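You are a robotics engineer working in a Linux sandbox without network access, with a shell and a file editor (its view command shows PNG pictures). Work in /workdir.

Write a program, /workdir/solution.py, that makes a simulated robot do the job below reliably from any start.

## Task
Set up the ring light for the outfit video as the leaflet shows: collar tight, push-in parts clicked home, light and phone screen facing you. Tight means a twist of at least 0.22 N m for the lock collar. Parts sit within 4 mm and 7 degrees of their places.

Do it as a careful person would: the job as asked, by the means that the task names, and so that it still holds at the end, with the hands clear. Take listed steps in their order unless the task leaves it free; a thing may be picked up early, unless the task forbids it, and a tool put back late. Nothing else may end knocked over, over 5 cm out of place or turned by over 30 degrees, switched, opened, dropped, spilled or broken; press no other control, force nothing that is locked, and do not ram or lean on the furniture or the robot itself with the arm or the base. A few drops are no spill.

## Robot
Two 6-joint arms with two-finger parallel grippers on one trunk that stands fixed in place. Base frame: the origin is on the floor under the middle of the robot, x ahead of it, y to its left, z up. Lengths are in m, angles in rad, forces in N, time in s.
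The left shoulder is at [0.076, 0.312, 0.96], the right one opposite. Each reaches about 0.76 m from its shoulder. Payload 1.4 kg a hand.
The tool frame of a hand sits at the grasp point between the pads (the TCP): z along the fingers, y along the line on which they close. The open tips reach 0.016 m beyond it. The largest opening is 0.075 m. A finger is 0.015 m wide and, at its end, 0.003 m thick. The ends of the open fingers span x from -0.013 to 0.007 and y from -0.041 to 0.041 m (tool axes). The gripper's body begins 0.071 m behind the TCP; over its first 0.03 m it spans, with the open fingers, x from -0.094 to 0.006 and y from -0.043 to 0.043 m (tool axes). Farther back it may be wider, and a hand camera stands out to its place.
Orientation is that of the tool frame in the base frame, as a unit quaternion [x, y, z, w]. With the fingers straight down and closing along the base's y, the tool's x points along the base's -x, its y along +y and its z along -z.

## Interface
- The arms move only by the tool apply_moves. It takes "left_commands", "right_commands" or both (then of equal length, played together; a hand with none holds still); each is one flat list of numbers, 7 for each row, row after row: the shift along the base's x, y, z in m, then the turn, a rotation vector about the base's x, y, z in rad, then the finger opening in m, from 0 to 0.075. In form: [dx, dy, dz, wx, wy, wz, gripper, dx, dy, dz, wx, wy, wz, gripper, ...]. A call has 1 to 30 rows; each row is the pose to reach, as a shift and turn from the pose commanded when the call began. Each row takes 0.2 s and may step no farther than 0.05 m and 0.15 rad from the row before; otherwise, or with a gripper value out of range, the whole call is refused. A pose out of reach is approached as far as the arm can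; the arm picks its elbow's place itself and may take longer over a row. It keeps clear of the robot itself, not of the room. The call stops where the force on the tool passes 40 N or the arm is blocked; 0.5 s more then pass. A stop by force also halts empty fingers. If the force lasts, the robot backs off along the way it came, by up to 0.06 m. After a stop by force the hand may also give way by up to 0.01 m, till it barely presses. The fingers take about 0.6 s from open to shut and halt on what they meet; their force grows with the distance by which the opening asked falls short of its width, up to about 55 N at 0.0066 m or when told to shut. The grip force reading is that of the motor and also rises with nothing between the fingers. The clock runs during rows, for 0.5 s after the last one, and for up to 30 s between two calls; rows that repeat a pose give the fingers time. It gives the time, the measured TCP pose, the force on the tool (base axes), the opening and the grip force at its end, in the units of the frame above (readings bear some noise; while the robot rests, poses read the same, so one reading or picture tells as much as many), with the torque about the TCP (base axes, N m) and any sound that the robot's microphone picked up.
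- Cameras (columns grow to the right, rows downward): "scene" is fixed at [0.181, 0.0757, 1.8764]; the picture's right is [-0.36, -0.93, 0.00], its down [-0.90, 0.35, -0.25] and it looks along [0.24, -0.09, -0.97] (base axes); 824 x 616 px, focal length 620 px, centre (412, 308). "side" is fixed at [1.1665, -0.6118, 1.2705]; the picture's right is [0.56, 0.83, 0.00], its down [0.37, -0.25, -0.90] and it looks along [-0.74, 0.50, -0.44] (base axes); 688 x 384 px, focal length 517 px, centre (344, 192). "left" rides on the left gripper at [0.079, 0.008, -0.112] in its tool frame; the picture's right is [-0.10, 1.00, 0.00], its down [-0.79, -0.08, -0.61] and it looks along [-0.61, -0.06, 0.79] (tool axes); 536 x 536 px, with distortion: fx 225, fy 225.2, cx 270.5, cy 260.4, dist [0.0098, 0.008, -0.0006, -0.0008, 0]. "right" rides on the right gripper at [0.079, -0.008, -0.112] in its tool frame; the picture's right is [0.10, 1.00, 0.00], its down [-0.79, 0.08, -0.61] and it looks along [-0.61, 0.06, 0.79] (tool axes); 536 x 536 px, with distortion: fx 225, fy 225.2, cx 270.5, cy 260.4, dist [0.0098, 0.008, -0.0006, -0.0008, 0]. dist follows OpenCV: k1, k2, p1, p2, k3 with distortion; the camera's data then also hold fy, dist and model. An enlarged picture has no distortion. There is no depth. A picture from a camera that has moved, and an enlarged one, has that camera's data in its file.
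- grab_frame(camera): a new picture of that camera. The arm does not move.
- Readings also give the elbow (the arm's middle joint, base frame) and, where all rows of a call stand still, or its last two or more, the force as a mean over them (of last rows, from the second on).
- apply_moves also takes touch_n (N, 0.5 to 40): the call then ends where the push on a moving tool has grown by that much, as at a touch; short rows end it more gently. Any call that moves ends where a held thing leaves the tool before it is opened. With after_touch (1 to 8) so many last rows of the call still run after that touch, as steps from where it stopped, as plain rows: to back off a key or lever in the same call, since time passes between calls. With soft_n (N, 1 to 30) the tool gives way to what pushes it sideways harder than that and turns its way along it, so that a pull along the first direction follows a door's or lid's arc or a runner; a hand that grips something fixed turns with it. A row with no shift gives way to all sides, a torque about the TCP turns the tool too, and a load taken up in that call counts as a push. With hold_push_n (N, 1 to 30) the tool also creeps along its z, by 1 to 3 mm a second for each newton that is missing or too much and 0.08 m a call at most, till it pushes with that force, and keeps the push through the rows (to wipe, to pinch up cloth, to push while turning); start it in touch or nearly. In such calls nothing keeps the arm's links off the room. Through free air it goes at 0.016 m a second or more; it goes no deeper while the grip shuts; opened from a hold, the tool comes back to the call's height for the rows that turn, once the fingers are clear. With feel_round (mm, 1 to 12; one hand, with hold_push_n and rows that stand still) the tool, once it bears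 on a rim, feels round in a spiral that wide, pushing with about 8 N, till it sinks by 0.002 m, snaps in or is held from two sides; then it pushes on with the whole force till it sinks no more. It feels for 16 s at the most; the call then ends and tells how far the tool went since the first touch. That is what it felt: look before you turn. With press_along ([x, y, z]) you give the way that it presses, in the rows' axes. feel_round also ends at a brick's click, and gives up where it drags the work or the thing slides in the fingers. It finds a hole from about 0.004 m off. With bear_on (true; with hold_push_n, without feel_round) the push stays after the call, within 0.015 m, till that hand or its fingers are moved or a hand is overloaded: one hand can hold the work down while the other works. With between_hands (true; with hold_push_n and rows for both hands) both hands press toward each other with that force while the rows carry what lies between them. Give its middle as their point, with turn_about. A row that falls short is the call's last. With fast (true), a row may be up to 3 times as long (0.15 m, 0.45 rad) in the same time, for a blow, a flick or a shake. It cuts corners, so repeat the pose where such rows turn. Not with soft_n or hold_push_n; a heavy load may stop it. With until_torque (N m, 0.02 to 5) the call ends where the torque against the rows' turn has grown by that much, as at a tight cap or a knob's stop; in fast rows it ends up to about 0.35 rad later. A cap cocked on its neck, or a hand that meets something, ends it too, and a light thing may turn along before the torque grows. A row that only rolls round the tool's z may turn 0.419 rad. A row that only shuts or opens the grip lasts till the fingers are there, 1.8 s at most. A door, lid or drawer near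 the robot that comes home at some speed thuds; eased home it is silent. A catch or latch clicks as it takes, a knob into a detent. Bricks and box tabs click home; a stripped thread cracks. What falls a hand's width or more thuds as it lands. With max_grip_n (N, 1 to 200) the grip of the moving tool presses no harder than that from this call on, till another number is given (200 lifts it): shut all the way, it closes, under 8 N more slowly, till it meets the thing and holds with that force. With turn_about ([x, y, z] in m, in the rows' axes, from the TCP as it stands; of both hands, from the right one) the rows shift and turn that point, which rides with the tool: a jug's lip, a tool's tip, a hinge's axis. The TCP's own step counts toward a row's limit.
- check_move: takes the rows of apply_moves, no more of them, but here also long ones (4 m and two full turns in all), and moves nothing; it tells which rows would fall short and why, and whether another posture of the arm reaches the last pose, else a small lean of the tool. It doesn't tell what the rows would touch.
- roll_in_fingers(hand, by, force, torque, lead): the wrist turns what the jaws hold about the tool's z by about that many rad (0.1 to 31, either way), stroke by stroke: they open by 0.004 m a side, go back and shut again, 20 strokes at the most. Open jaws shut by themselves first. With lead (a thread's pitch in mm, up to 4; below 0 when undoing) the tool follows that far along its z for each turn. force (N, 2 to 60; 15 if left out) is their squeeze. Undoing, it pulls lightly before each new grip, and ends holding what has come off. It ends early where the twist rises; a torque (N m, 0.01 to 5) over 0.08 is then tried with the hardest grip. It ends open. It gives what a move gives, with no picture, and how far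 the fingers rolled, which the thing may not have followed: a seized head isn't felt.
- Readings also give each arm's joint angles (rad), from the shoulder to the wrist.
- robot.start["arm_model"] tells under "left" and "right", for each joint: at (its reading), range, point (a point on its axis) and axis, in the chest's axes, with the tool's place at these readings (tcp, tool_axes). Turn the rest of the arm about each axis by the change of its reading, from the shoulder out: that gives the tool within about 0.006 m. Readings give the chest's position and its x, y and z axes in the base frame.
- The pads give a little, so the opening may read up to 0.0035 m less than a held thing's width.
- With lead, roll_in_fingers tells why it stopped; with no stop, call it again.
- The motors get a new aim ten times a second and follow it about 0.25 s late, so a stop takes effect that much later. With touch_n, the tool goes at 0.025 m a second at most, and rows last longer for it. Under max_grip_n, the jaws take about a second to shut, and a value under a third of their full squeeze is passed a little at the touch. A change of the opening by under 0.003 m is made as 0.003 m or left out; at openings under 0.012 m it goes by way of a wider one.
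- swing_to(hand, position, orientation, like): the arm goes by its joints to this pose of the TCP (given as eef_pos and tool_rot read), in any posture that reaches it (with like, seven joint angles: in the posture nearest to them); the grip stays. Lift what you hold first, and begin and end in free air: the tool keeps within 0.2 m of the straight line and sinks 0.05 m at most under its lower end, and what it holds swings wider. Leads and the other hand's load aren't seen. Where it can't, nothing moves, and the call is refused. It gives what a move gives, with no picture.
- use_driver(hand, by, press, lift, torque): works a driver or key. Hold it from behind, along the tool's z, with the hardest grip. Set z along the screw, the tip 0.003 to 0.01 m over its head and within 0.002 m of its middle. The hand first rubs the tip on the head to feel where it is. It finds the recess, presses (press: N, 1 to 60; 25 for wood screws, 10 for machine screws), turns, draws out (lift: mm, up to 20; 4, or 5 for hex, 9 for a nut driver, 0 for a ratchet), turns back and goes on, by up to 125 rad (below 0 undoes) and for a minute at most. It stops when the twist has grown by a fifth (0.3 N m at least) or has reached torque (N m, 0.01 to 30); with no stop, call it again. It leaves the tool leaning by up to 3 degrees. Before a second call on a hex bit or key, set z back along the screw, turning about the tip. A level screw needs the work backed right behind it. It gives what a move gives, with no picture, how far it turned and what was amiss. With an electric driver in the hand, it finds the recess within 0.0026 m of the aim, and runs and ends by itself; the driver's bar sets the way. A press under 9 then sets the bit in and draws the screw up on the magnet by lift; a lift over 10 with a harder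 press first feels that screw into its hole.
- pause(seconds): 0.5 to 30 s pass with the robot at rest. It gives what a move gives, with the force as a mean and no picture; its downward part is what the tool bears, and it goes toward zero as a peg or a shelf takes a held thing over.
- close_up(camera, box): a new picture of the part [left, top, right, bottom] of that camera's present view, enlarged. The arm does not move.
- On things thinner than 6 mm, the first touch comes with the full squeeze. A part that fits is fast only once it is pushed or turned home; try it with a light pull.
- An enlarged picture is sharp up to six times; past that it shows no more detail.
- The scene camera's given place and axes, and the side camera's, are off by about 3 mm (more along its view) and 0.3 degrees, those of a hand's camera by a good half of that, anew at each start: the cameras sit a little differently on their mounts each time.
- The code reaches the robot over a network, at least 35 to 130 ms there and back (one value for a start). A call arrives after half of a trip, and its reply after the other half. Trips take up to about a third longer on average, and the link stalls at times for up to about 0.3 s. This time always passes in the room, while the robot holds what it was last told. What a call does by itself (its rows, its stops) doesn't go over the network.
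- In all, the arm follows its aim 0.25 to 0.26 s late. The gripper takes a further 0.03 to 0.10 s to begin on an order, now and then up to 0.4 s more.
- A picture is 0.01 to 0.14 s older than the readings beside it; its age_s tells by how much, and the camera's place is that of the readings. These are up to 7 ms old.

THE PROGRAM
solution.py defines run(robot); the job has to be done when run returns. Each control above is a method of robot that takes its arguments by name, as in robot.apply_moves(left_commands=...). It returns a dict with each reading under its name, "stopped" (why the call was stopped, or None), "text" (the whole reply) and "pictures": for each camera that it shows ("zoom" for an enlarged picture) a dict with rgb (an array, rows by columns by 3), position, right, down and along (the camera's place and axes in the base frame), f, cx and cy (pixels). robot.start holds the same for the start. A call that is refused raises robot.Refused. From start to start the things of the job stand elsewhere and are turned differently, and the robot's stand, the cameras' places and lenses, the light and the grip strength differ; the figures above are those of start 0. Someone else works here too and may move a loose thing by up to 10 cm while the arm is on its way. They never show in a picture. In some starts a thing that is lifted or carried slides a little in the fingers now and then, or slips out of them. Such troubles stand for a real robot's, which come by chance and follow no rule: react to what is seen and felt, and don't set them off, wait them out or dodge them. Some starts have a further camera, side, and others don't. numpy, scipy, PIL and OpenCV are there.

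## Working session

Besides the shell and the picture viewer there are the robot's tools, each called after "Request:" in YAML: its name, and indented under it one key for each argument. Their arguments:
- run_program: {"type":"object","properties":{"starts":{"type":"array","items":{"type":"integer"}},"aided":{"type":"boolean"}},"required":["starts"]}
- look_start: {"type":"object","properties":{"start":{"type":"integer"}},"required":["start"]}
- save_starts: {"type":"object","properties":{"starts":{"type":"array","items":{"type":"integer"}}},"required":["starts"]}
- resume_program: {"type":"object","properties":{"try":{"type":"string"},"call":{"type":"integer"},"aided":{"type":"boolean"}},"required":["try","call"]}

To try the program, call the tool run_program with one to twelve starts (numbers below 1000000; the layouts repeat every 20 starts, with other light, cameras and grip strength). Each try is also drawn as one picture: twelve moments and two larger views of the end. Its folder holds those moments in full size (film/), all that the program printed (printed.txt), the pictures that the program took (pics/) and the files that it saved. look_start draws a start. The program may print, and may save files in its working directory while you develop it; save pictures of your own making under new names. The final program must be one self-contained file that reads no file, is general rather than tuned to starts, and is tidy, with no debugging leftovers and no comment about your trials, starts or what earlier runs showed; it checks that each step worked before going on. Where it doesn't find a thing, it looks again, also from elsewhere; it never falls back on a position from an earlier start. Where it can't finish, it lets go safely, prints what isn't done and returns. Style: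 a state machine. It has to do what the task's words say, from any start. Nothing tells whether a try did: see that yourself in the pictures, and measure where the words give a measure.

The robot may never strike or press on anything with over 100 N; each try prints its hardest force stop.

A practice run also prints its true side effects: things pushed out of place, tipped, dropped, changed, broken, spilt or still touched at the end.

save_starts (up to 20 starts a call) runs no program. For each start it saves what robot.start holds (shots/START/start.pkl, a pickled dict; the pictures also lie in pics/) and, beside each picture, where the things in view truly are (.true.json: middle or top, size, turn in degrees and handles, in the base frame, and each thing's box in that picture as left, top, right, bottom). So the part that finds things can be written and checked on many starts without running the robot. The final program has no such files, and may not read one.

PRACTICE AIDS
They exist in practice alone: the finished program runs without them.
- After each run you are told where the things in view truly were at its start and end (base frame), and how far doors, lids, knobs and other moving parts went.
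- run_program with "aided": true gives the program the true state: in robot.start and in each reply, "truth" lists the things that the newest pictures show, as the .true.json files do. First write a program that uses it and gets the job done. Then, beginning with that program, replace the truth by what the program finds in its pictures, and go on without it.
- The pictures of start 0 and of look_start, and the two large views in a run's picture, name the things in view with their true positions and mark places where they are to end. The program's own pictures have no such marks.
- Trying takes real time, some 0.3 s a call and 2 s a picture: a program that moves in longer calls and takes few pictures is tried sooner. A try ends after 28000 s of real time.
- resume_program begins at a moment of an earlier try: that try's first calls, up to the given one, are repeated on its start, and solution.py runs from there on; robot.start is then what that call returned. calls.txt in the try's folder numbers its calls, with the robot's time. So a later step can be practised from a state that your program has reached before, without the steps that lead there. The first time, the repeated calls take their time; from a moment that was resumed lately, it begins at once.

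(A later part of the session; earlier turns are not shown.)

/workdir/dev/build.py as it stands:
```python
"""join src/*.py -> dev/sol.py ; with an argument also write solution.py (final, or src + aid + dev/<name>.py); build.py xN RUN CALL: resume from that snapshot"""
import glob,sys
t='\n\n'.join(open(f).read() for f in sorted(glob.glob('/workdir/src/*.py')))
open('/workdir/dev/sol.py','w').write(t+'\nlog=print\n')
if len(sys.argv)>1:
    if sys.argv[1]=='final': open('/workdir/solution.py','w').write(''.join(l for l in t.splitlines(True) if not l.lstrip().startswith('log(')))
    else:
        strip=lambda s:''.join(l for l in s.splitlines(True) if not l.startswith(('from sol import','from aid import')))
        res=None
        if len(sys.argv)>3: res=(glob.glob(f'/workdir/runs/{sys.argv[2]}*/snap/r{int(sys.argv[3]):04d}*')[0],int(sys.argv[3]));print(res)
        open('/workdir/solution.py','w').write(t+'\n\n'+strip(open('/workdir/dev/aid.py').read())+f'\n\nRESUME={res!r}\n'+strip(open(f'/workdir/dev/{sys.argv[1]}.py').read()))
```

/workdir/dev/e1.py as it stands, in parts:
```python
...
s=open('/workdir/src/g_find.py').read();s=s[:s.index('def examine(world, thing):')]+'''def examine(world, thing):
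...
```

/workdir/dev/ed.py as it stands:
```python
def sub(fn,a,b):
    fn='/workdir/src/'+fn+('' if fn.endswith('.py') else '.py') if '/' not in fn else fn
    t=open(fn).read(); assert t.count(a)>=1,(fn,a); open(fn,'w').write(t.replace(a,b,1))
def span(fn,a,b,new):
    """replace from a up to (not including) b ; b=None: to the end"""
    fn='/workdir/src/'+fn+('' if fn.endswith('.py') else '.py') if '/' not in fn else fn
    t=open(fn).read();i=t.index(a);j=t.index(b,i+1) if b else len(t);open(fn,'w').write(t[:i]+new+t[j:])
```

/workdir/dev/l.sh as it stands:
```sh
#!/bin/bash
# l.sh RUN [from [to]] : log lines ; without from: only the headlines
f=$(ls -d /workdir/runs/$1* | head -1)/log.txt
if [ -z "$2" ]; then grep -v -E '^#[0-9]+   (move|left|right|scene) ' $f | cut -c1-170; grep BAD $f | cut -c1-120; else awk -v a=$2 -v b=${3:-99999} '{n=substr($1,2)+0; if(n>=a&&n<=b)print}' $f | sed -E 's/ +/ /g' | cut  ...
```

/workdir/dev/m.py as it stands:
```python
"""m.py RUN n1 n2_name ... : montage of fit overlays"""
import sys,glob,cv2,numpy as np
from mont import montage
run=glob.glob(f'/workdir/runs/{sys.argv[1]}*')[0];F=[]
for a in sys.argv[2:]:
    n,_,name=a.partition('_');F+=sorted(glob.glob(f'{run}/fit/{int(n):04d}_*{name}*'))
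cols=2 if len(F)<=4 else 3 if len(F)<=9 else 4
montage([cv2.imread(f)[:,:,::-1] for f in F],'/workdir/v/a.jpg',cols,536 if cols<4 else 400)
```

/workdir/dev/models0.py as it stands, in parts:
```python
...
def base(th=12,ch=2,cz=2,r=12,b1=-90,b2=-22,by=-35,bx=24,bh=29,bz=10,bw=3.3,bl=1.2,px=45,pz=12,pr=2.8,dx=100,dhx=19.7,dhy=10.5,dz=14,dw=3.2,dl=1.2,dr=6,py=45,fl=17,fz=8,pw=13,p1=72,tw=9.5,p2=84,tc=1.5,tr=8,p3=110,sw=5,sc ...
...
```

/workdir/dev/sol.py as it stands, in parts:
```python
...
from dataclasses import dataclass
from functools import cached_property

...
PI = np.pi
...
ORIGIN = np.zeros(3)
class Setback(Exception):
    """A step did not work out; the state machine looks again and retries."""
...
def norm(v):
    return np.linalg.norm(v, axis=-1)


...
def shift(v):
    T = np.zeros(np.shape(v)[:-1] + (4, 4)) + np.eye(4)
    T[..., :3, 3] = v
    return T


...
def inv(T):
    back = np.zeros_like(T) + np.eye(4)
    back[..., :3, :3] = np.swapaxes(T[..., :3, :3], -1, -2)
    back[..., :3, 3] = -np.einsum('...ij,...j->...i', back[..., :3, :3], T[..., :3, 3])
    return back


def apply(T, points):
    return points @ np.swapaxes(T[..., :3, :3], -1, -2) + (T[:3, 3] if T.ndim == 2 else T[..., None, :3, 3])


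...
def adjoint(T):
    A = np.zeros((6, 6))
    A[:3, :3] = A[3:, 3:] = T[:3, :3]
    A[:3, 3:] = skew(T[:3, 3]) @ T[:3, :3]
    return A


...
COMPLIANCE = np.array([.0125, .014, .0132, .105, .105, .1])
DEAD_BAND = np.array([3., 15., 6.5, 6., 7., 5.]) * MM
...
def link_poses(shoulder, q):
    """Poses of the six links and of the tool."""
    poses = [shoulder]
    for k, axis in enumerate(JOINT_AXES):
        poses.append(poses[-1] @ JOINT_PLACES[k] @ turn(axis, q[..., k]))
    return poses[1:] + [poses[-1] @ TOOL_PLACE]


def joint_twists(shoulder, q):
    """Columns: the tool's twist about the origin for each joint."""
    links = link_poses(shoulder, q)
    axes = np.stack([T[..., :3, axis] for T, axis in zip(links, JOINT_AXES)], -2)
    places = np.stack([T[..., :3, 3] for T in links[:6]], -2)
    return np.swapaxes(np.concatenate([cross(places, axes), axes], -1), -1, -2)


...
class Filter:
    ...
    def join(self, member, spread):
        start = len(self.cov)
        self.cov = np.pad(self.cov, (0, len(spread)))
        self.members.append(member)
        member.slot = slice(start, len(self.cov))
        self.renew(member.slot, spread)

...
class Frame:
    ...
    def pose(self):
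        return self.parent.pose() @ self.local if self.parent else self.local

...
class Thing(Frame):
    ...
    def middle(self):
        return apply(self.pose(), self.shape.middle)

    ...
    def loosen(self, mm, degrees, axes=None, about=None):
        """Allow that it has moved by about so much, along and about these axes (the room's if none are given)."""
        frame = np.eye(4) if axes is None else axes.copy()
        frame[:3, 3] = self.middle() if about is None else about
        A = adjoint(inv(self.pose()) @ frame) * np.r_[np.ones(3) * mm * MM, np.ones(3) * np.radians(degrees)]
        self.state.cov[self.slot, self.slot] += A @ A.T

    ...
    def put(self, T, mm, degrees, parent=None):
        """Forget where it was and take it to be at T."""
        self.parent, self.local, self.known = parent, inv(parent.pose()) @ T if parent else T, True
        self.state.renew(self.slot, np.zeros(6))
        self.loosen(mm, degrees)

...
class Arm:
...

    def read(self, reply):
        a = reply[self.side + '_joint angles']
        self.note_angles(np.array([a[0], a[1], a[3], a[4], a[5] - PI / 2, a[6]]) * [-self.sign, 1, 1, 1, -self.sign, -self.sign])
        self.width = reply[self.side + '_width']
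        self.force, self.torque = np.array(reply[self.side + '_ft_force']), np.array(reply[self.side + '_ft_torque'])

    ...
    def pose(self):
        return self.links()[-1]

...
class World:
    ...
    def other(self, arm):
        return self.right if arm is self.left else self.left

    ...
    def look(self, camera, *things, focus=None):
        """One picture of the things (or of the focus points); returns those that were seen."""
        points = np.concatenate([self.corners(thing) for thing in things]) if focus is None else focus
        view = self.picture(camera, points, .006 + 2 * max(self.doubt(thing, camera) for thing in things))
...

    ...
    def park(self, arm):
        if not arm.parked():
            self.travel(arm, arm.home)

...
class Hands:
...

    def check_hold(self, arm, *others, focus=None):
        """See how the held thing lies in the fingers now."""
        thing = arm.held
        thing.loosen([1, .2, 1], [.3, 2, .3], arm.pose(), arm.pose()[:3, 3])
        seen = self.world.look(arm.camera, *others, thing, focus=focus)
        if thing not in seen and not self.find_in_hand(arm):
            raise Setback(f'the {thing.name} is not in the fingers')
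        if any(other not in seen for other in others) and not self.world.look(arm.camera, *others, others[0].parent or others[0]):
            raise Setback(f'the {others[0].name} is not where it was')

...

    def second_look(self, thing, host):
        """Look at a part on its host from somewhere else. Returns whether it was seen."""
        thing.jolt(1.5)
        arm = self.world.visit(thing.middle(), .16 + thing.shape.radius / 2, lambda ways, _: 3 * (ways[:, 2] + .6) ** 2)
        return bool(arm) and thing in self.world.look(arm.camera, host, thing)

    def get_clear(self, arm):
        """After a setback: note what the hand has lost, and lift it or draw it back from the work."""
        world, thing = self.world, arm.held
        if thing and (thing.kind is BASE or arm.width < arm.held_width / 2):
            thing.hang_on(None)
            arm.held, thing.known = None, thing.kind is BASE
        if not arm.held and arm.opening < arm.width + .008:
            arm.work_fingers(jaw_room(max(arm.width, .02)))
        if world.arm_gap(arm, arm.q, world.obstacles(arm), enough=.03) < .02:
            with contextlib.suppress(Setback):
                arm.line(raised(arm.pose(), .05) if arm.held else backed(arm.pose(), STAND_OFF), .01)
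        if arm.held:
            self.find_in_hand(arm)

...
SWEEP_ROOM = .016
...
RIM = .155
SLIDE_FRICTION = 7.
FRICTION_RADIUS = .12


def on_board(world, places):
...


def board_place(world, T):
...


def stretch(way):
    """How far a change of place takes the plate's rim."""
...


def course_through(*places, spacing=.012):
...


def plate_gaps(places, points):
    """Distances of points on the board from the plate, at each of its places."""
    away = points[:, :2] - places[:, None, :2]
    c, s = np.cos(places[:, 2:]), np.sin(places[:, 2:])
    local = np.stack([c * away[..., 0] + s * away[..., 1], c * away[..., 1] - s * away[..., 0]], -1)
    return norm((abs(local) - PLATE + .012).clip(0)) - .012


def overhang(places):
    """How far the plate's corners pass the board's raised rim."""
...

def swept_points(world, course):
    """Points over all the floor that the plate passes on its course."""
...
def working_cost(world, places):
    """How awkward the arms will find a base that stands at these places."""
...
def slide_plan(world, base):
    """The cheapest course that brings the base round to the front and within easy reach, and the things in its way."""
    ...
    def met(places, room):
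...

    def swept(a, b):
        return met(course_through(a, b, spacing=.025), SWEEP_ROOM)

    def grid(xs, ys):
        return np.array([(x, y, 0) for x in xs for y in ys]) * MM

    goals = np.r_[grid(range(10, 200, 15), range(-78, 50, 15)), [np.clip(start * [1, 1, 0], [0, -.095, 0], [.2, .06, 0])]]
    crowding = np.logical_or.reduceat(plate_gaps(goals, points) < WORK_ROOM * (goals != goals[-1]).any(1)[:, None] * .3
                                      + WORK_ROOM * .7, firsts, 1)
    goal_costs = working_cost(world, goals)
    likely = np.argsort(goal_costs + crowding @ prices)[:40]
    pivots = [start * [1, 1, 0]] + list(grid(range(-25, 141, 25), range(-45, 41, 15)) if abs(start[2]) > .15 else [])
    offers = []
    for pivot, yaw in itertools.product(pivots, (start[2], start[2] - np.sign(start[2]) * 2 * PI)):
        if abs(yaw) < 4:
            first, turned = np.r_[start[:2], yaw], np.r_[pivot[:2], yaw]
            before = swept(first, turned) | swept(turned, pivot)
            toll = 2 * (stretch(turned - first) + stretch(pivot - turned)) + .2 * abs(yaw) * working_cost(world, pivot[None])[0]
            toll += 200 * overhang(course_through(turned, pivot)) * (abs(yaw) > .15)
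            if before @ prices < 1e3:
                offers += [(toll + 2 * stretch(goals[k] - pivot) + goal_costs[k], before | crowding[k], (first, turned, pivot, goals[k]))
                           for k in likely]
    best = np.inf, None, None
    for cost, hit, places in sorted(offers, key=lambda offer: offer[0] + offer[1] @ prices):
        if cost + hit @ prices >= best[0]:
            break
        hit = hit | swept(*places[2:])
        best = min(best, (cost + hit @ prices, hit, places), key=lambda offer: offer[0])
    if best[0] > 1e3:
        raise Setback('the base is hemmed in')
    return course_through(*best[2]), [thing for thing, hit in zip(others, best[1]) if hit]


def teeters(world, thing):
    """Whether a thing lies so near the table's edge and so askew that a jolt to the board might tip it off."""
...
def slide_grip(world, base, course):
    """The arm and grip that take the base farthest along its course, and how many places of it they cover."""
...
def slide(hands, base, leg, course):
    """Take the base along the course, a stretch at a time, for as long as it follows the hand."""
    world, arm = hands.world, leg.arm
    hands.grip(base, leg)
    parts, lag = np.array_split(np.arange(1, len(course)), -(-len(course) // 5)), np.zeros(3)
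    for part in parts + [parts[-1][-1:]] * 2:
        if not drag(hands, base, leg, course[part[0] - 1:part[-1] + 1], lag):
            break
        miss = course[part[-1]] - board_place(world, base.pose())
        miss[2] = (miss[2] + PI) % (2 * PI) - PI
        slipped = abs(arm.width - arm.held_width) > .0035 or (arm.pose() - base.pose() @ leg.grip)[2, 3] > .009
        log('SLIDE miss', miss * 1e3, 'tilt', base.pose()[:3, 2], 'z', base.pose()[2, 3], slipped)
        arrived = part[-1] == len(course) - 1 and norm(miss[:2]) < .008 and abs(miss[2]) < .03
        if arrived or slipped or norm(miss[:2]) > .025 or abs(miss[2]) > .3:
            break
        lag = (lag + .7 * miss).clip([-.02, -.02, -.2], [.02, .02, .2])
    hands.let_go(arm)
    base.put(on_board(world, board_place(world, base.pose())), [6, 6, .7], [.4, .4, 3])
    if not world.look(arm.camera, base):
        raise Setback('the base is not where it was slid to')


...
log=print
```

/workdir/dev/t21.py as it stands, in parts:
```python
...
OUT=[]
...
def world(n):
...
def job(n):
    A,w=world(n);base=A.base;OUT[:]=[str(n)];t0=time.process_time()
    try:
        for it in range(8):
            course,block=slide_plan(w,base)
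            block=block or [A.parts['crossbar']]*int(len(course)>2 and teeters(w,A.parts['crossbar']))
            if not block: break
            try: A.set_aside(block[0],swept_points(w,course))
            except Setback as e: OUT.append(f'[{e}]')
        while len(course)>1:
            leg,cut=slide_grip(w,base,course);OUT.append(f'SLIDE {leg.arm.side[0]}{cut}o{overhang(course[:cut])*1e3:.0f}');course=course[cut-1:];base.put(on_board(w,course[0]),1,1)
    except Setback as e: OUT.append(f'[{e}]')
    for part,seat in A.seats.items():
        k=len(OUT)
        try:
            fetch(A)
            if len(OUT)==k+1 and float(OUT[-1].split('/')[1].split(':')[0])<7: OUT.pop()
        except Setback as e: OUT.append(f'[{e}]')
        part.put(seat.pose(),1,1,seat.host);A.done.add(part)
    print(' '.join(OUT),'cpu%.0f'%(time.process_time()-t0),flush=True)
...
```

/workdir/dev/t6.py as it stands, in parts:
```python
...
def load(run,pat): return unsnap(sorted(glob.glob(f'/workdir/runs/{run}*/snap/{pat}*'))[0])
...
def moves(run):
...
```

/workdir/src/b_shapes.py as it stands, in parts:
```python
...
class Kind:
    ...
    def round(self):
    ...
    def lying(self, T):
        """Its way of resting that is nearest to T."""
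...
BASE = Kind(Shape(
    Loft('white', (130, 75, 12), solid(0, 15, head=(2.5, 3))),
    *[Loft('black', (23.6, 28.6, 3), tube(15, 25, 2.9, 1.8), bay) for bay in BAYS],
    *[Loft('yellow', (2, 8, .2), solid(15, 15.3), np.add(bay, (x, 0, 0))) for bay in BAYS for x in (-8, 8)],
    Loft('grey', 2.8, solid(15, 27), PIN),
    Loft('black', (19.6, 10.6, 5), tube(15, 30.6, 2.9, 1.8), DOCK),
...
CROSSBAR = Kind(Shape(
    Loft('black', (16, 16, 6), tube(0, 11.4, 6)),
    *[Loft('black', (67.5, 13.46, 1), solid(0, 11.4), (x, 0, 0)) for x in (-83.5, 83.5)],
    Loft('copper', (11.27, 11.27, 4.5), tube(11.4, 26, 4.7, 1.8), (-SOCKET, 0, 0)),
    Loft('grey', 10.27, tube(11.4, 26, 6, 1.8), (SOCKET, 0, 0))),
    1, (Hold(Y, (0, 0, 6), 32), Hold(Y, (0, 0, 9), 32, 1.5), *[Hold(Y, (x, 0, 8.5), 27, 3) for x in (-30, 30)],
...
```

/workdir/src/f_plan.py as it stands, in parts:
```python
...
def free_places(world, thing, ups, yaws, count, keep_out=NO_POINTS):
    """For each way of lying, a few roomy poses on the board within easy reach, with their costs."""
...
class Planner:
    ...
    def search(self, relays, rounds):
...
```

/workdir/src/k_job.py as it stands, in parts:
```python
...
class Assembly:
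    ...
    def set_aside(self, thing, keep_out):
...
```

```bash
cd /workdir/dev; python build.py; cat > /tmp/s.py <<'EOF'
from top import *
import glob,re
from t6 import load
for run in sorted(glob.glob('/workdir/runs/039_*')):
    lines=[l for l in open(run+'/log.txt') if ' drag slide' in l]
    raw={int(l.split()[0][1:]):l for l in open(run+'/raw.txt')}
    f=open(run+'/moves.pkl','rb');M={}
    while True:
        try: m=pickle.load(f);M[m[0]]=m
        except EOFError: break
    for l in lines:
        n=int(l.split()[0][1:]);m=M[n];side=m[1];stop='stopped in' in raw.get(n-1,'') and n-1 not in M
        g=lambda k:np.array(eval(re.search(side+'_'+k+r': (\[.*?\])',raw[n-stop]).group(1)))
        q=m[6][-1];S=shift([.06,.3 if side=='left' else -.3,.96]);p=link_poses(S,q)[-1][:3,3]
        J=(adjoint(shift(-p))@joint_twists(S,q));Ji=np.linalg.inv(J);K=Ji.T@np.diag(1/COMPLIANCE)@Ji
        fr=abs(Ji.T[:3])@(DEAD_BAND/COMPLIANCE)
        if stop or abs(g('ft_torque')[2])>.7 and run[-2:] in('42','53','52'): print(run[-2:],n,side[0],'STOP' if stop else '    ','q',q.round(2),'Kmax %.1f N/mm'%(np.linalg.eigvalsh(K[:2,:2])[-1]/1e3),'fric',fr.round(),'F',g('ft_force').round(),'T',g('ft_torque'))
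EOF
./py /tmp/s.py
```

```text
42 92 r      q [ 0.38  0.66  1.86  0.03 -0.49 -0.56] Kmax 2.8 N/mm fric [6. 3. 3.] F [ 3.  2. -1.] T [0.03 0.32 1.  ]
42 95 r STOP q [ 0.48  0.66  1.91 -0.16 -0.12 -0.04] Kmax 2.7 N/mm fric [5. 3. 3.] F [1. 0. 1.] T [0.24 0.23 0.5 ]
42 128 r STOP q [ 0.51  0.67  1.94 -0.28 -0.23 -0.12] Kmax 2.6 N/mm fric [5. 3. 3.] F [ 3.  3. -0.] T [0.14 0.24 0.14]
42 160 r      q [ 0.47  0.64  2.08 -0.48 -0.21 -0.07] Kmax 2.3 N/mm fric [5. 3. 4.] F [-2. -4.  8.] T [0.43 0.52 1.15]
42 188 r      q [ 0.57  0.7   1.83 -0.12  0.04  0.17] Kmax 2.8 N/mm fric [5. 4. 3.] F [-8. -4.  5.] T [ 0.74 -0.06  0.76]
42 191 r STOP q [0.61 0.86 1.49 0.24 0.46 0.78] Kmax 4.3 N/mm fric [6. 5. 3.] F [-2. -1.  0.] T [ 0.45 -0.28  0.17]
42 223 r      q [ 0.35  0.91  1.36  0.49 -0.66 -0.94] Kmax 5.2 N/mm fric [8. 3. 3.] F [-1.  1. -1.] T [-0.1   0.36  0.91]
42 225 r      q [ 0.38  0.83  1.56  0.06 -0.32 -0.27] Kmax 3.8 N/mm fric [7. 3. 3.] F [ 5.  5. -3.] T [0.23 0.44 0.93]
42 257 l      q [-0.62  0.9   1.73 -0.52 -0.12 -0.06] Kmax 3.1 N/mm fric [5. 4. 3.] F [-6. -0.  4.] T [ 0.55 -0.24  1.05]
42 259 l      q [-0.49  0.99  1.5  -0.32  0.45  0.29] Kmax 4.1 N/mm fric [6. 4. 3.] F [-10.   4.   4.] T [ 0.16 -0.21  0.88]
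42 288 l      q [-0.51  1.01  1.47 -0.29  0.49  0.32] Kmax 4.3 N/mm fric [6. 4. 3.] F [-5.  2.  2.] T [ 0.3  -0.28  1.05]
42 319 l      q [-0.5   0.99  1.5  -0.29  0.53  0.36] Kmax 4.1 N/mm fric [6. 4. 3.] F [-6.  4.  3.] T [ 0.16 -0.29  0.92]
42 321 l      q [-0.47  1.24  0.89  0.41  0.91  0.86] Kmax 14.2 N/mm fric [12.  5.  2.] F [-10.   7.   3.] T [-0.05 -0.46  0.88]
42 351 l      q [-0.51  1.03  1.31  0.06  0.66  0.58] Kmax 5.6 N/mm fric [7. 4. 3.] F [-4.  3.  1.] T [ 0.13 -0.46  0.88]
42 354 l STOP q [-0.52  1.22  0.87  0.59  0.87  0.99] Kmax 15.2 N/mm fric [13.  6.  2.] F [-7.  3.  3.] T [-0.01 -0.8   0.69]
52 95 r      q [ 0.34  0.93  1.35  0.46 -0.59 -0.85] Kmax 5.2 N/mm fric [8. 3. 3.] F [-3. -1.  1.] T [ 0.06 -0.34  0.74]
52 99 r      q [0.37 0.87 1.53 0.06 0.03 0.11] Kmax 4.0 N/mm fric [7. 3. 3.] F [-6.  4.  7.] T [0.09 0.17 0.83]
52 155 r      q [ 0.41  0.82  1.74 -0.27 -0.05  0.01] Kmax 3.1 N/mm fric [6. 3. 3.] F [-0. -1.  2.] T [0.7  0.17 1.13]
52 157 r      q [ 0.47  0.84  1.67 -0.15  0.39  0.41] Kmax 3.3 N/mm fric [6. 4. 3.] F [-9. -3.  3.] T [ 0.68 -0.08  1.14]
52 186 r      q [ 0.42  0.77  1.92 -0.49  0.1   0.13] Kmax 2.5 N/mm fric [5. 3. 3.] F [-0.  0.  0.] T [0.21 0.04 0.98]
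53 85 l      q [-0.66  0.66  1.89 -0.19 -0.23 -0.26] Kmax 2.7 N/mm fric [5. 4. 3.] F [-12.   4.   9.] T [ 0.35 -1.35  1.03]
53 88 l STOP q [-0.56  0.76  1.69 -0.06  0.27  0.35] Kmax 3.3 N/mm fric [6. 4. 3.] F [-0. -0.  0.] T [ 0.04 -0.15  0.19]
53 116 r      q [ 0.62  0.79  1.64 -0.01 -0.2  -0.26] Kmax 3.5 N/mm fric [6. 4. 3.] F [5. 3. 0.] T [ 0.11 -0.05  0.81]
53 118 r      q [ 0.65  0.77  1.68 -0.06  0.1   0.1 ] Kmax 3.3 N/mm fric [5. 4. 3.] F [ 0. -1.  1.] T [0.56 0.13 1.16]
53 120 r      q [0.68 0.81 1.58 0.14 0.44 0.59] Kmax 3.8 N/mm fric [5. 5. 3.] F [-5. -1.  2.] T [ 0.68 -0.2   1.03]
53 151 r      q [ 0.64  0.67  1.87 -0.12  0.19  0.22] Kmax 2.8 N/mm fric [5. 4. 3.] F [-2.  0. -1.] T [ 0.14 -0.25  0.72]
```

```bash
cd /workdir/dev; cat > /tmp/e.py <<'EOF'
from ed import *
sub('i_slide','SLIDE_FRICTION = 7.\nFRICTION_RADIUS = .12\n','SLIDE_FRICTION = 9.\nFRICTION_RADIUS = .1\nSWING_RADIUS = .06\n')
sub('i_slide','def plate_gaps(','''def swing(pivot, yaw):
    """Places that bring the plate round to the front about a point near its front edge, so that the post is pulled, not wrung."""
    yaws = np.linspace(yaw, 0, int(abs(yaw) / .22) + 2)
    return np.c_[pivot[:2] + SWING_RADIUS * np.c_[-np.sin(yaws), np.cos(yaws)], yaws]


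def plate_gaps(''')
sub('i_slide','''    def swept(a, b):
        return met(course_through(a, b, spacing=.025), SWEEP_ROOM)
''','''    def swept(*places):
        return met(course_through(*places, spacing=.025), SWEEP_ROOM)
''')
span('i_slide','    pivots = [start','    best = np.inf','''    pivots = [start - swing(ORIGIN, start[2])[0]] + list(grid(range(-25, 141, 25), range(-105, 16, 20)) if abs(start[2]) > .15 else [])
    offers = []
    for pivot, yaw in itertools.product(pivots, (start[2], start[2] - np.sign(start[2]) * 2 * PI)):
        if abs(yaw) < 4:
            places = np.r_[[np.r_[start[:2], yaw]], swing(pivot, yaw)]
            before = swept(*places)
            toll = 2 * stretch(np.diff(places, axis=0)).sum() + .2 * abs(yaw) * working_cost(world, places[1:]).mean()
            toll += 60 * overhang(places[1:]) * (abs(yaw) > .15)
            if before @ prices < 1e3:
                offers += [(toll + 2 * stretch(goals[k] - places[-1]) + goal_costs[k], before | crowding[k], (*places, goals[k]))
                           for k in likely]
''')
sub('i_slide','swept(*places[2:])','swept(*places[-2:])')
sub('i_slide','[-.02, -.02, -.2], [.02, .02, .2]','[-.02, -.02, -.12], [.02, .02, .12]')
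EOF
./py /tmp/e.py; python build.py; cat > /tmp/s.py <<'EOF'
from t21 import *
for n in map(int,sys.argv[1:]):
    A,w=world(n);base=A.base;OUT[:]=[str(n),str((board_place(w,base.pose())*[1e3,1e3,57.3]).round())]
    try:
        for it in range(12):
            course,block=slide_plan(w,base)
            if norm(course[0, :2] - course[-1, :2]) < .02 and abs(course[0, 2]) < .06 and not block: break
            block=block or [A.parts['crossbar']]*int(len(course)>2 and teeters(w,A.parts['crossbar']))
            if block:
                A.set_aside(block[0],swept_points(w,course));continue
            k=np.flatnonzero(abs(np.diff(course[:,2]))>.01);OUT.append('turn %s>%s goal %s'%((course[k[0],:2]*1e3).round() if len(k) else '',(course[k[-1]+1,:2]*1e3).round() if len(k) else '',(course[-1,:2]*1e3).round()))
            leg,cut=slide_grip(w,base,course);OUT.append(f'SLIDE {leg.arm.side[0]}{cut}/{len(course)}o{overhang(course[:cut])*1e3:.0f}');base.put(on_board(w,course[cut-1]),1,1)
    except Setback as e: OUT.append(f'[{e}]')
    print(' '.join(OUT),flush=True)
EOF
(./py /tmp/s.py 21 22 23 27 29 31 20 > /tmp/a.txt 2>&1 &  ./py /tmp/s.py 32 33 34 36 37 39 > /tmp/b.txt 2>&1; wait); cat /tmp/a.txt /tmp/b.txt | cut -c1-420
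```

```text
21 [ 60. -29. -99.] cros 4/7:l20>0 v turn [ 34. -34.]>[-25.  35.] goal [ 25. -63.] SLIDE r38/38o19
22 [-14.  59. 177.] cros none cros none [no grip reaches the crossbar]
23 [  57.  -36. -101.] cros 2/6:l7>0 v turn [ 34. -37.]>[-25.  35.] goal [ 25. -78.] SLIDE l41/41o24
27 [ -6. -34. 115.] cros 1/5:l14>5 v turn [-29. -30.]>[25. 55.] goal [ 10. -78.] SLIDE l25/45o29 turn [ -6. -13.]>[25. -5.] goal [ 10. -78.] SLIDE r22/22o22
29 [-68.  54.  91.] batt 0/1:r0>0 v coll 2/5:r20>20 v turn [-10.  -6.]>[50. 55.] goal [ 85. -78.] SLIDE r44/44o29
31 [59. 12. 72.] turn [-7. -7.]>[50. 35.] goal [ 40. -78.] SLIDE r35/35o7
20 [ 2. 39. -0.] seco 0/2:r0>0 v remo 0/1:r5>5 v turn > goal [130. -63.] SLIDE r15/15o0
32 [ 38. -29.  88.] cros 1/5:l0>0 v seco 0/1:r0>0 v knob 1/2:r2>2 v turn [-10. -23.]>[50. 35.] goal [ 55. -78.] SLIDE r39/39o7
33 [61. 37. 97.] coll 2/3:r0>0 v turn [ -9. -13.]>[50. 55.] goal [ 55. -78.] SLIDE r45/45o27
34 [71. 14. 84.] cros 1/5:l5>5 v turn [-35. -19.]>[25. 35.] goal [ 85. -78.] SLIDE r43/43o7
36 [-31.  50. -84.] batt 1/3:r15>15 v turn [ 35. -18.]>[-25.  35.] goal [ 70. -78.] SLIDE l43/43o32
37 [-11. -59. -88.] batt 0/1:r0>0 v turn [ 35. -23.]>[-25.  35.] goal [ 55. -78.] SLIDE l39/39o37
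39 [-10.   9.  98.] seco 1/2:r40>40 v wind 1/2:r11>10 v turn [-34. -33.]>[25. 35.] goal [130. -78.] SLIDE r43/43o17
```

```bash
cd /workdir/dev; cat > /tmp/s2.py <<'EOF'
from t21 import *
A,w=world(22);base=A.base
course,block=slide_plan(w,base);print([b.name for b in block],(course[::6]*[1e3,1e3,57.3]).round().tolist())
t=A.parts['crossbar'];print(board_place(w,t.pose())*[1e3,1e3,57.3])
P,c=free_places(w,t,[t.kind.lying(t.pose())],np.arange(24)*PI/12,2,swept_points(w,course))
print([(board_place(w,T)*[1e3,1e3,57.3]).round().tolist() for T in P],c)
K=apply(inv(w.board.pose()),swept_points(w,course));print(K[(K[:,1]<-.1)][:,0].min())
EOF
./py /tmp/s2.py
```

```text
['crossbar'] [[-14.0, 59.0, 177.0], [6.0, -9.0, 177.0], [18.0, -64.0, 173.0], [-5.0, -56.0, 150.0], [-23.0, -40.0, 126.0], [-33.0, -18.0, 102.0], [-34.0, 7.0, 79.0], [-24.0, 29.0, 55.0], [-6.0, 46.0, 31.0], [17.0, 54.0, 8.0], [25.0, 11.0, 0.0], [25.0, -56.0, 0.0]]
[ -55.56 -154.48  167.49]
[[-330.0, 140.0, 0.0], [-330.0, 140.0, 180.0]] [5.17 5.17]
-0.15466880499482924
```

```bash
cd /workdir/dev; cat > /tmp/e.py <<'EOF'
from ed import *
sub('i_slide','SWING_RADIUS = .06\n','SWING_TOLLS = {.06: 0., .03: 1.2}\n')
sub('i_slide','def swing(pivot, yaw):','def swing(pivot, yaw, radius):')
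sub('i_slide','SWING_RADIUS * np.c_','radius * np.c_')
span('i_slide','    pivots = [start','    if best[0] > 1e3','''    pivots = list(grid(range(-25, 141, 25), range(-85, 16, 20))) if abs(start[2]) > .15 else []
    turns, offers = [], []
    for radius, yaw in itertools.product(SWING_TOLLS, (start[2], start[2] - np.sign(start[2]) * 2 * PI)):
        for pivot in [start - swing(ORIGIN, yaw, radius)[0], *pivots] if abs(yaw) < 4 else []:
            places = np.r_[[np.r_[start[:2], yaw]], swing(pivot, yaw, radius)]
            before = swept(*places)
            toll = abs(yaw) * (SWING_TOLLS[radius] + .2 * working_cost(world, places[1:]).mean() + 40 * overhang(places[1:]))
            toll += 2 * stretch(np.diff(places, axis=0)).sum()
            if before @ prices < 1e3:
                offers += [(toll + 2 * stretch(goals[k] - places[-1]) + goal_costs[k], before | crowding[k], len(turns), goals[k])
                           for k in likely]
                turns.append(places)

    @lru_cache(None)
    def parking_cost(bar, n):
        """The crossbar is so long that a turn has to leave it a place to lie."""
        keep_out = swept_points(world, course_through(*turns[n]))
        return 2 * min(free_places(world, bar, [bar.kind.lying(bar.pose())], (0, PI / 2), 1, keep_out)[1], default=20)

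    best = np.inf, None, None
    for cost, hit, n, goal in sorted(offers, key=lambda offer: offer[0] + offer[1] @ prices):
        if cost + hit @ prices >= best[0]:
            break
        hit = hit | swept(turns[n][-1], goal)
        cost += hit @ prices + sum(parking_cost(thing, n) for thing in itertools.compress(others, hit) if thing.kind is CROSSBAR)
        best = min(best, (cost, hit, (*turns[n], goal)), key=lambda offer: offer[0])
''')
sub('i_slide','[thing for thing, hit in zip(others, best[1]) if hit]','list(itertools.compress(others, best[1]))')
sub('a_math','import cached_property','import cached_property, lru_cache')
sub('/tmp/s.py',"            course,block=slide_plan(w,base)\n","            t0=time.process_time();course,block=slide_plan(w,base);OUT.append('(%.0fs)'%(time.process_time()-t0))\n")
EOF
./py /tmp/e.py; python build.py; (./py /tmp/s.py 21 22 23 27 29 31 24 > /tmp/a.txt 2>&1 &  ./py /tmp/s.py 32 33 34 36 37 39 25 35 > /tmp/b.txt 2>&1; wait); cat /tmp/a.txt /tmp/b.txt | cut -c1-420
```

```text
21 [ 60. -29. -99.] (0s) cros 4/7:l20>0 v (0s) turn [ 34. -34.]>[-25.  35.] goal [ 25. -63.] SLIDE r38/38o19 (0s)
22 [-14.  59. 177.] (1s) cros 2/6:l11>0 v (1s) batt 1/2:r0>0 v (1s) turn [ 48. -35.]>[50. 25.] goal [ 85. -78.] SLIDE r43/66o17 (0s) turn [ 3. -7.]>[50. 15.] goal [ 85. -78.] SLIDE r28/28o7 (0s)
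23 [  57.  -36. -101.] (1s) cros 2/5:l7>0 v (0s) turn [ 34. -37.]>[-25.  35.] goal [ 25. -78.] SLIDE l41/41o24 (0s)
27 [ -6. -34. 115.] (0s) cros 1/4:l13>0 v (0s) turn [ -2. -18.]>[25. 25.] goal [ 10. -78.] SLIDE l30/42o29 (0s) turn [ 13. -26.]>[ 25. -25.] goal [ 10. -78.] SLIDE r14/14o0 (0s)
29 [-68.  54.  91.] (0s) batt 0/1:r0>0 v (0s) coll 2/5:r20>20 v (0s) turn [ 20. -25.]>[50.  5.] goal [100. -78.] SLIDE l44/44o29 (0s)
31 [59. 12. 72.] (0s) turn [-7. -7.]>[50. 35.] goal [ 40. -78.] SLIDE r35/35o7 (0s)
24 [ 1. 34.  0.] (0s) cros 1/4:l0>0 v (0s) turn > goal [ 70. -63.] SLIDE r11/11o0 (0s)
32 [ 38. -29.  88.] (0s) seco 0/1:r0>0 v (0s) knob 1/2:r2>2 v (0s) turn [ 20. -24.]>[50.  5.] goal [ 55. -78.] SLIDE r34/34o8 (0s)
33 [61. 37. 97.] (0s) coll 2/3:r0>0 v (0s) turn [ 20. -29.]>[50.  5.] goal [ 55. -78.] SLIDE l39/39o20 (0s)
34 [71. 14. 84.] (0s) remo 0/2:l40>40 v (0s) turn [ 70. -82.]>[100. -55.] goal [160. -78.] SLIDE r36/36o68 (0s)
36 [-31.  50. -84.] (0s) batt 1/3:r15>15 v (0s) turn [ 35. -18.]>[-25.  35.] goal [ 70. -78.] SLIDE l43/43o32 (0s)
37 [-11. -59. -88.] (0s) batt 0/1:r0>0 v (0s) turn [ 35. -23.]>[-25.  35.] goal [ 55. -78.] SLIDE l39/39o37 (0s)
39 [-10.   9.  98.] (0s) wind 1/2:r21>20 v (0s) turn [-30. -29.]>[0. 5.] goal [130. -78.] SLIDE r42/42o13 (0s)
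25 [ 1. 41. -0.] (0s) seco 0/1:r0>0 v (0s) remo 0/1:r20>20 v (0s) micr 1/4:r0>0 v (0s) turn > goal [ 10. -48.] SLIDE r9/9o0 (0s)
35 [-3. 32. -0.] (0s) turn > goal [ 55. -18.] SLIDE r8/8o0 (0s)
```

```bash
cd /workdir/dev; sed -i 's/{.06: 0., .03: 1.2}/{.06: 0., .03: 3.}/; s/+ 40 \* overhang/+ 60 * overhang/' ../src/i_slide.py; python build.py; F="s/(the readings.*//; s/; the commanded.*//; s/move //; s/ cpu.*//"; ./l.sh 039_start48 325 338 | grep -v settle | sed "$F" | cut -c1-140; echo; ./l.sh 039_start42 874 890 | grep -v settle | sed "$F" | cut -c1-140; echo;  ./l.sh 039_start55 490 497 | grep -v settle | sed "$F" | cut -c1-140; echo; ./l.sh 039_start51 140 156 | grep -v settle | sed "$F" | cut -c1-140;  python m.py 039_start48 336_base 337_base
```

```text
#325 left 15 travel park at [ 147. 465. 1100.] short [-1.8 0.9 -3.6] 1.0deg F [ 1. -1. -3.] w75.0
#327 right 32 travel grip at [359. 216. 781.] short [3.3 3.2 4.7] 1.5deg F [-4. -4. 1.] w45.5
#328 right crossbar ok q0.52 s0 n537 moved [-0.2 -1.6 1.2] 0.6deg err [-2.3 -4.4 -0.2]
#329 right 4 line grip at [363. 246. 769.] short [-1.5 -0.7 -0.7] 0.6deg F [-3. -6. 0.] w45.5
#330 right crossbar ok q0.64 s1 n454 moved [-1.4 -0.3 -0.5] 0.6deg err [-3. -4.6 -0.2]
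#331 right 5 line grip at [361. 260. 753.] short [-0.2 0.2 -0.2] 0.1deg F [-3. -6. 1.] w45.5
#333 right 6 line take at [361. 260. 785.] short [-1.7 1.3 4.1] 0.4deg F [ 2. 1. -4.] w27.0
#334 right crossbar ok q0.63 s0 n290 moved [ 1.6 -0.1 -0.1] 0.2deg err [-1.9 -3.7 1.8]
#334 STATE insert crossbar t 470.6 wall 647
#335 right 25 travel line_up at [ 465. -126. 912.] short [ 1.9 -2. -4. ] 0.3deg F [ 3. 1. -2.] w27.0
#336 right base BAD moved [0. 0. 0.] 0.0deg err [-4.6 -3.6 1. ]
#336 right crossbar ok q0.58 s0 n268 moved [-0.1 0.8 -0. ] 0.4deg err [-3.4 -4.6 0.9]
#337 right base BAD moved [0. 0. 0.] 0.0deg err [-4.6 -3.6 1. ]
#337 right base BAD moved [0. 0. 0.] 0.0deg err [-4.6 -3.6 1. ]
#337 SETBACK the base is not where it was in ['insert', 'insert', 'line_up', 'check_hold']
#337 STATE recover crossbar t 476.7 wall 657

#874 left 19 travel park at [ 224. 471. 1124.] short [ 2.9 -2. -5.4] 1.0deg F [ 0. -1. -1.] w44.9
#875 right 25 travel visit at [ 663. -256. 819.] short [ 1.5 -1.4 -0.6] 0.5deg F [-5. -1. 2.] w55.7
#876 guises 0.38/0.38/0.03/86 0.26/0.46/0.11/90 0.39/0.56/0.20/91 0.39/0.59/0.23/91 0.36/0.21/-0.15/91
#876 guises 0.41/0.23/-0.13/70 0.34/0.24/-0.12/68 0.41/0.28/-0.07/98 0.42/0.29/-0.04/59 0.41/0.24/-0.08/120
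#876 right microphone ok q0.59 s0 n262 moved [ 0.1 -0. -0.1] 9.5deg err [-12.8 -3.1 -0.5]
#876 PLAN microphone 31/64:r43>44,r10>80 w 0.022
#876 PLAN microphone 8/23:r49>50~16,r10>80 w 0.024286779058444452
#877 right 10 travel grip at [ 649. -227. 779.] short [-1.4 1.2 -1.9] 0.3deg F [ 1. 0. -0.] w42.6
#878 right microphone ok q0.53 s1 n224 moved [ 1.6 2.2 -0.9] 2.6deg err [-10.8 -1.1 0.3]
#879 right 5 line grip at [ 668. -235. 756.] short [-1.7 -0.3 -0.5] 0.2deg F [-8. -1. 2.] w42.6
#880 right microphone ok q0.52 s0 n189 moved [ 0.5 0.5 -0.7] 0.3deg err [-10.4 -0.8 0.1]
#881 right 5 line grip at [ 677. -252. 741.] short [ 2.1 1.5 -0.5] 0.2deg F [-4. 0. 1.] w42.6
#886 SAYS ['stopped in row 6 (right hand): the held thing left the tool
#887 SAYS ['stopped (right hand): the held thing left the tool
#887 right 6 line take at [ 676. -253. 767.] short [ 0.6 -1.5 7.5] 0.7deg F [ 5. 0. -0.] w0.0
#888 right microphone BAD q0.25 s13 n216 moved [ -6.1 0.7 -17.7] 13.9deg err [-11.2 9. 26.8]
#888 SETBACK the microphone is not in the fingers in ['fetch', 'relay', 'take', 'check_hold']
#888 STATE recover microphone t 1286.4 wall 1979

#491 right 4 push insert at [ 498. -238. 850.] short [1.3 0.8 2.8] 0.5deg F [ 0. -0. 9.] w20.7 push [-0. -0. -7.]
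#493 right crossbar ok q0.62 s2 n474 moved [-1.4 -0.1 0.6] 0.2deg err [ 5.4 -6.3 -0.5]
#493 right microphone ok q0.65 s0 n135 moved [ 0.1 -0.2 -0.1] 0.3deg err [ 6.4 -8.5 -1. ]
#493 HEIGHT [ 1.26 -0.85 1.09 -10.34 -5.46 -3.88]
#495 SAYS ['stopped in row 5 (right hand): the arm was blocked
#496 right 5 push insert at [ 502. -238. 857.] short [-1.8 0.8 -3.1] 0.8deg F [ 1. -0. -2.] w20.7 push [ -0. -0. -10.]

#140 right 20 travel visit at [ 539. -308. 823.] short [ 2.1 -0.1 3.7] 1.3deg F [-0. 0. 2.] w48.7
#141 guises 0.47/0.64/0.24/178 0.49/0.71/0.81/0 0.49/0.72/0.82/1 0.49/0.72/0.83/1 0.47/0.65/0.24/178 0.47/0.65/0.24/178 0.49/0.72/0.83/1
#141 right battery ok q0.72 s0 n680 moved [ 0. 0. -0.] 0.0deg err [ 3.3 -4.8 0.6]
#141 PLAN battery 0/2:r10>10 w 0.05
#142 right 5 travel grip at [ 504. -313. 807.] short [-0.2 0.9 -0.1] 0.7deg F [-7. 1. 1.] w67.8
#143 right battery ok q0.72 s0 n680 moved [ 0.4 -1.3 0.5] 0.1deg err [ 3. -5.9 -0.4]
#144 right 5 line grip at [ 510. -313. 778.] short [-1.9 -1.8 -3.6] 0.4deg F [-0. 0. 1.] w67.8
#145 right battery ok q0.69 s0 n680 moved [ 0.1 0.5 -0.2] 0.1deg err [ 3.1 -5.6 -0.4]
#146 right 6 line grip at [ 512. -314. 752.] short [ 0.5 -0. 0.5] 0.2deg F [-1. 0. 2.] w67.8
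#148 SAYS ['stopped in row 6 (right hand): the held thing left the tool
#149 right 6 line take at [ 511. -314. 783.] short [ 0.2 -0. 3.7] 0.2deg F [-0. -1. -0.] w0.0
#150 right battery ok q0.71 s35 n643 moved [ -7.7 1. -29.8] 1.1deg err [ 1.9 -4.8 0.7]
#150 STATE insert battery t 168.9 wall 270
#152 right 33 travel line_up at [402. 55. 838.] short [ 0.9 -0.1 -1.1] 0.1deg F [-7. -8. -0.] w0.0
#153 right base ok q0.72 s0 n531 moved [-0.5 0.1 1.1] 0.2deg err [ 3.4 -3. -0.5]
#153 right battery BAD q0.20 s0 n316 moved [ 0. -0.6 -0.2] 0.6deg err [-102.3 360.3 53.9]
#153 SETBACK the battery is not in the fingers in ['insert', 'insert', 'line_up', 'check_hold']
#153 STATE recover battery t 177.1 wall 277
#155 STATE survey battery t 180.1 wall 279
#156 right 27 travel park at [ 233. -475. 1121.] short [ 1.2 -0.4 -0.5] 0.8deg F [2. 0. 2.] w38.1
```

```bash
cd /workdir/runs; for d in 0*_start*; do [ -f $d/log.txt ] && awk -v d=$d '/STATE/{st=$3" "$4} /left the tool/{print d, $1, st, "slip"} /SETBACK.*not where it was/{print d,$1,$4,$5,"moved?"}' $d/log.txt | uniq -f2; done; ls -d 0*_start* | awk -F_ '$1>=27' | wc -l;  for d in 027* 03*; do [ -f $d/log.txt ] && grep -cE 'STATE' $d/log.txt | tr '\n' ' '; done
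```

```text
011_start1 #47 place_base 0 slip
011_start1 #51 base is moved?
014_start0 #414 inspect  slip
017_start0 #603  slip
027_start20 #167 insert second slip
037_start28 #69 battery is moved?
039_start42 #422 battery is moved?
039_start42 #886 fetch microphone slip
039_start48 #337 base is moved?
039_start51 #148 fetch battery slip
039_start51 #432 collar is moved?
039_start53 #36 collar is moved?
30
35 55 11 59 0 0 0 0 0 11 4 54 55 46 24 25 53 51 28 72 54 59 59 49 47 50 50 
```

```bash
cd /workdir/dev; cat > /tmp/e.py <<'EOF'
from ed import *
span('h_work','    def check_hold(','    def second_look(','''    def check_hold(self, arm, host=None, focus=None):
        """See how the held thing lies in the fingers now, and where it is against its host."""
        world, thing = self.world, arm.held
        thing.loosen([1, .2, 1], [.3, 2, .3], arm.pose(), arm.pose()[:3, 3])
        seen = world.look(arm.camera, *filter(None, (host, thing)), focus=focus) if arm.holds_on() else []
        if thing not in seen and not self.find_in_hand(arm):
            raise Setback(f'the {thing.name} is not in the fingers')
        if host and host not in seen and not (world.look(arm.camera, host, host.parent or host) or host in self.side_look(arm, host, thing)):
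            raise Setback(f'the {host.name} is not where it was')

    def find_in_hand(self, arm):
        """Look for the held thing as if it had slid or swung a good way in the fingers, with the other hand too if need be."""
        arm.held.loosen([5, 1, 5], [3, 12, 3], arm.pose(), arm.pose()[:3, 3])
        return arm.holds_on() and bool(self.world.look(arm.camera, arm.held) or self.side_look(arm, arm.held))

    def side_look(self, arm, *things):
        """Look at things by this hand with the other hand's camera. Returns those that were seen."""
        watcher = self.watcher(arm, arm.held.middle())
        seen = self.world.look(watcher.camera, *things) if watcher else []
        self.world.park(self.world.other(arm))
        return seen

''')
sub('h_work','(thing.kind is BASE or arm.width < arm.held_width / 2)','(thing.kind is BASE or not arm.holds_on())')
sub('d_arm','    def read(self, reply):','''    def holds_on(self):
        return self.width > self.held_width / 2

    def read(self, reply):''')
EOF
./py /tmp/e.py; python build.py; grep -n 'check_hold' ../src/*.py | cut -c1-140
```

```text
../src/h_work.py:95:        self.check_hold(leg.arm)
../src/h_work.py:97:    def check_hold(self, arm, host=None, focus=None):
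../src/h_work.py:205:        self.check_hold(arm, seat.host)
../src/h_work.py:210:        self.check_hold(arm, seat.host, focus=focus())
../src/h_work.py:269:            self.check_hold(arm, seat.host)
../src/h_work.py:278:                    self.check_hold(arm, seat.host)
../src/i_slide.py:176:    hands.check_hold(arm)
```

```bash
cd /workdir/dev; python build.py x9; cat > hl.sh <<'EOF'
#!/bin/bash
# headlines of a run: ./hl.sh 039
cd /workdir/runs; for d in $1_start*; do echo "== $d slides $(grep -c 'let_go.*' <(grep -B3 -A0 -E 'line let_go' $d/log.txt | grep SLIDE)) $(grep END $d/log.txt)"; grep -E 'SETBACK|stopped|thud|crack|REFUSED|Trace' $d/log.txt | grep -v -E 'torque grew' | sed 's/(the readings.*//; s/; the commanded.*//; s/SAYS//' | cut -c1-140; grep SEATED $d/log.txt | sed 's/second battery/batt2/; s/ring light/ring/' | awk '{printf "%s:%s ", substr($3,1,5), substr($5,1,1)}'; echo "twist: $(grep TWIST $d/log.txt | awk '{printf "%.2f ", $3}' | tail -c 60)"; done
EOF
chmod +x hl.sh
```

```text
(no output)
```

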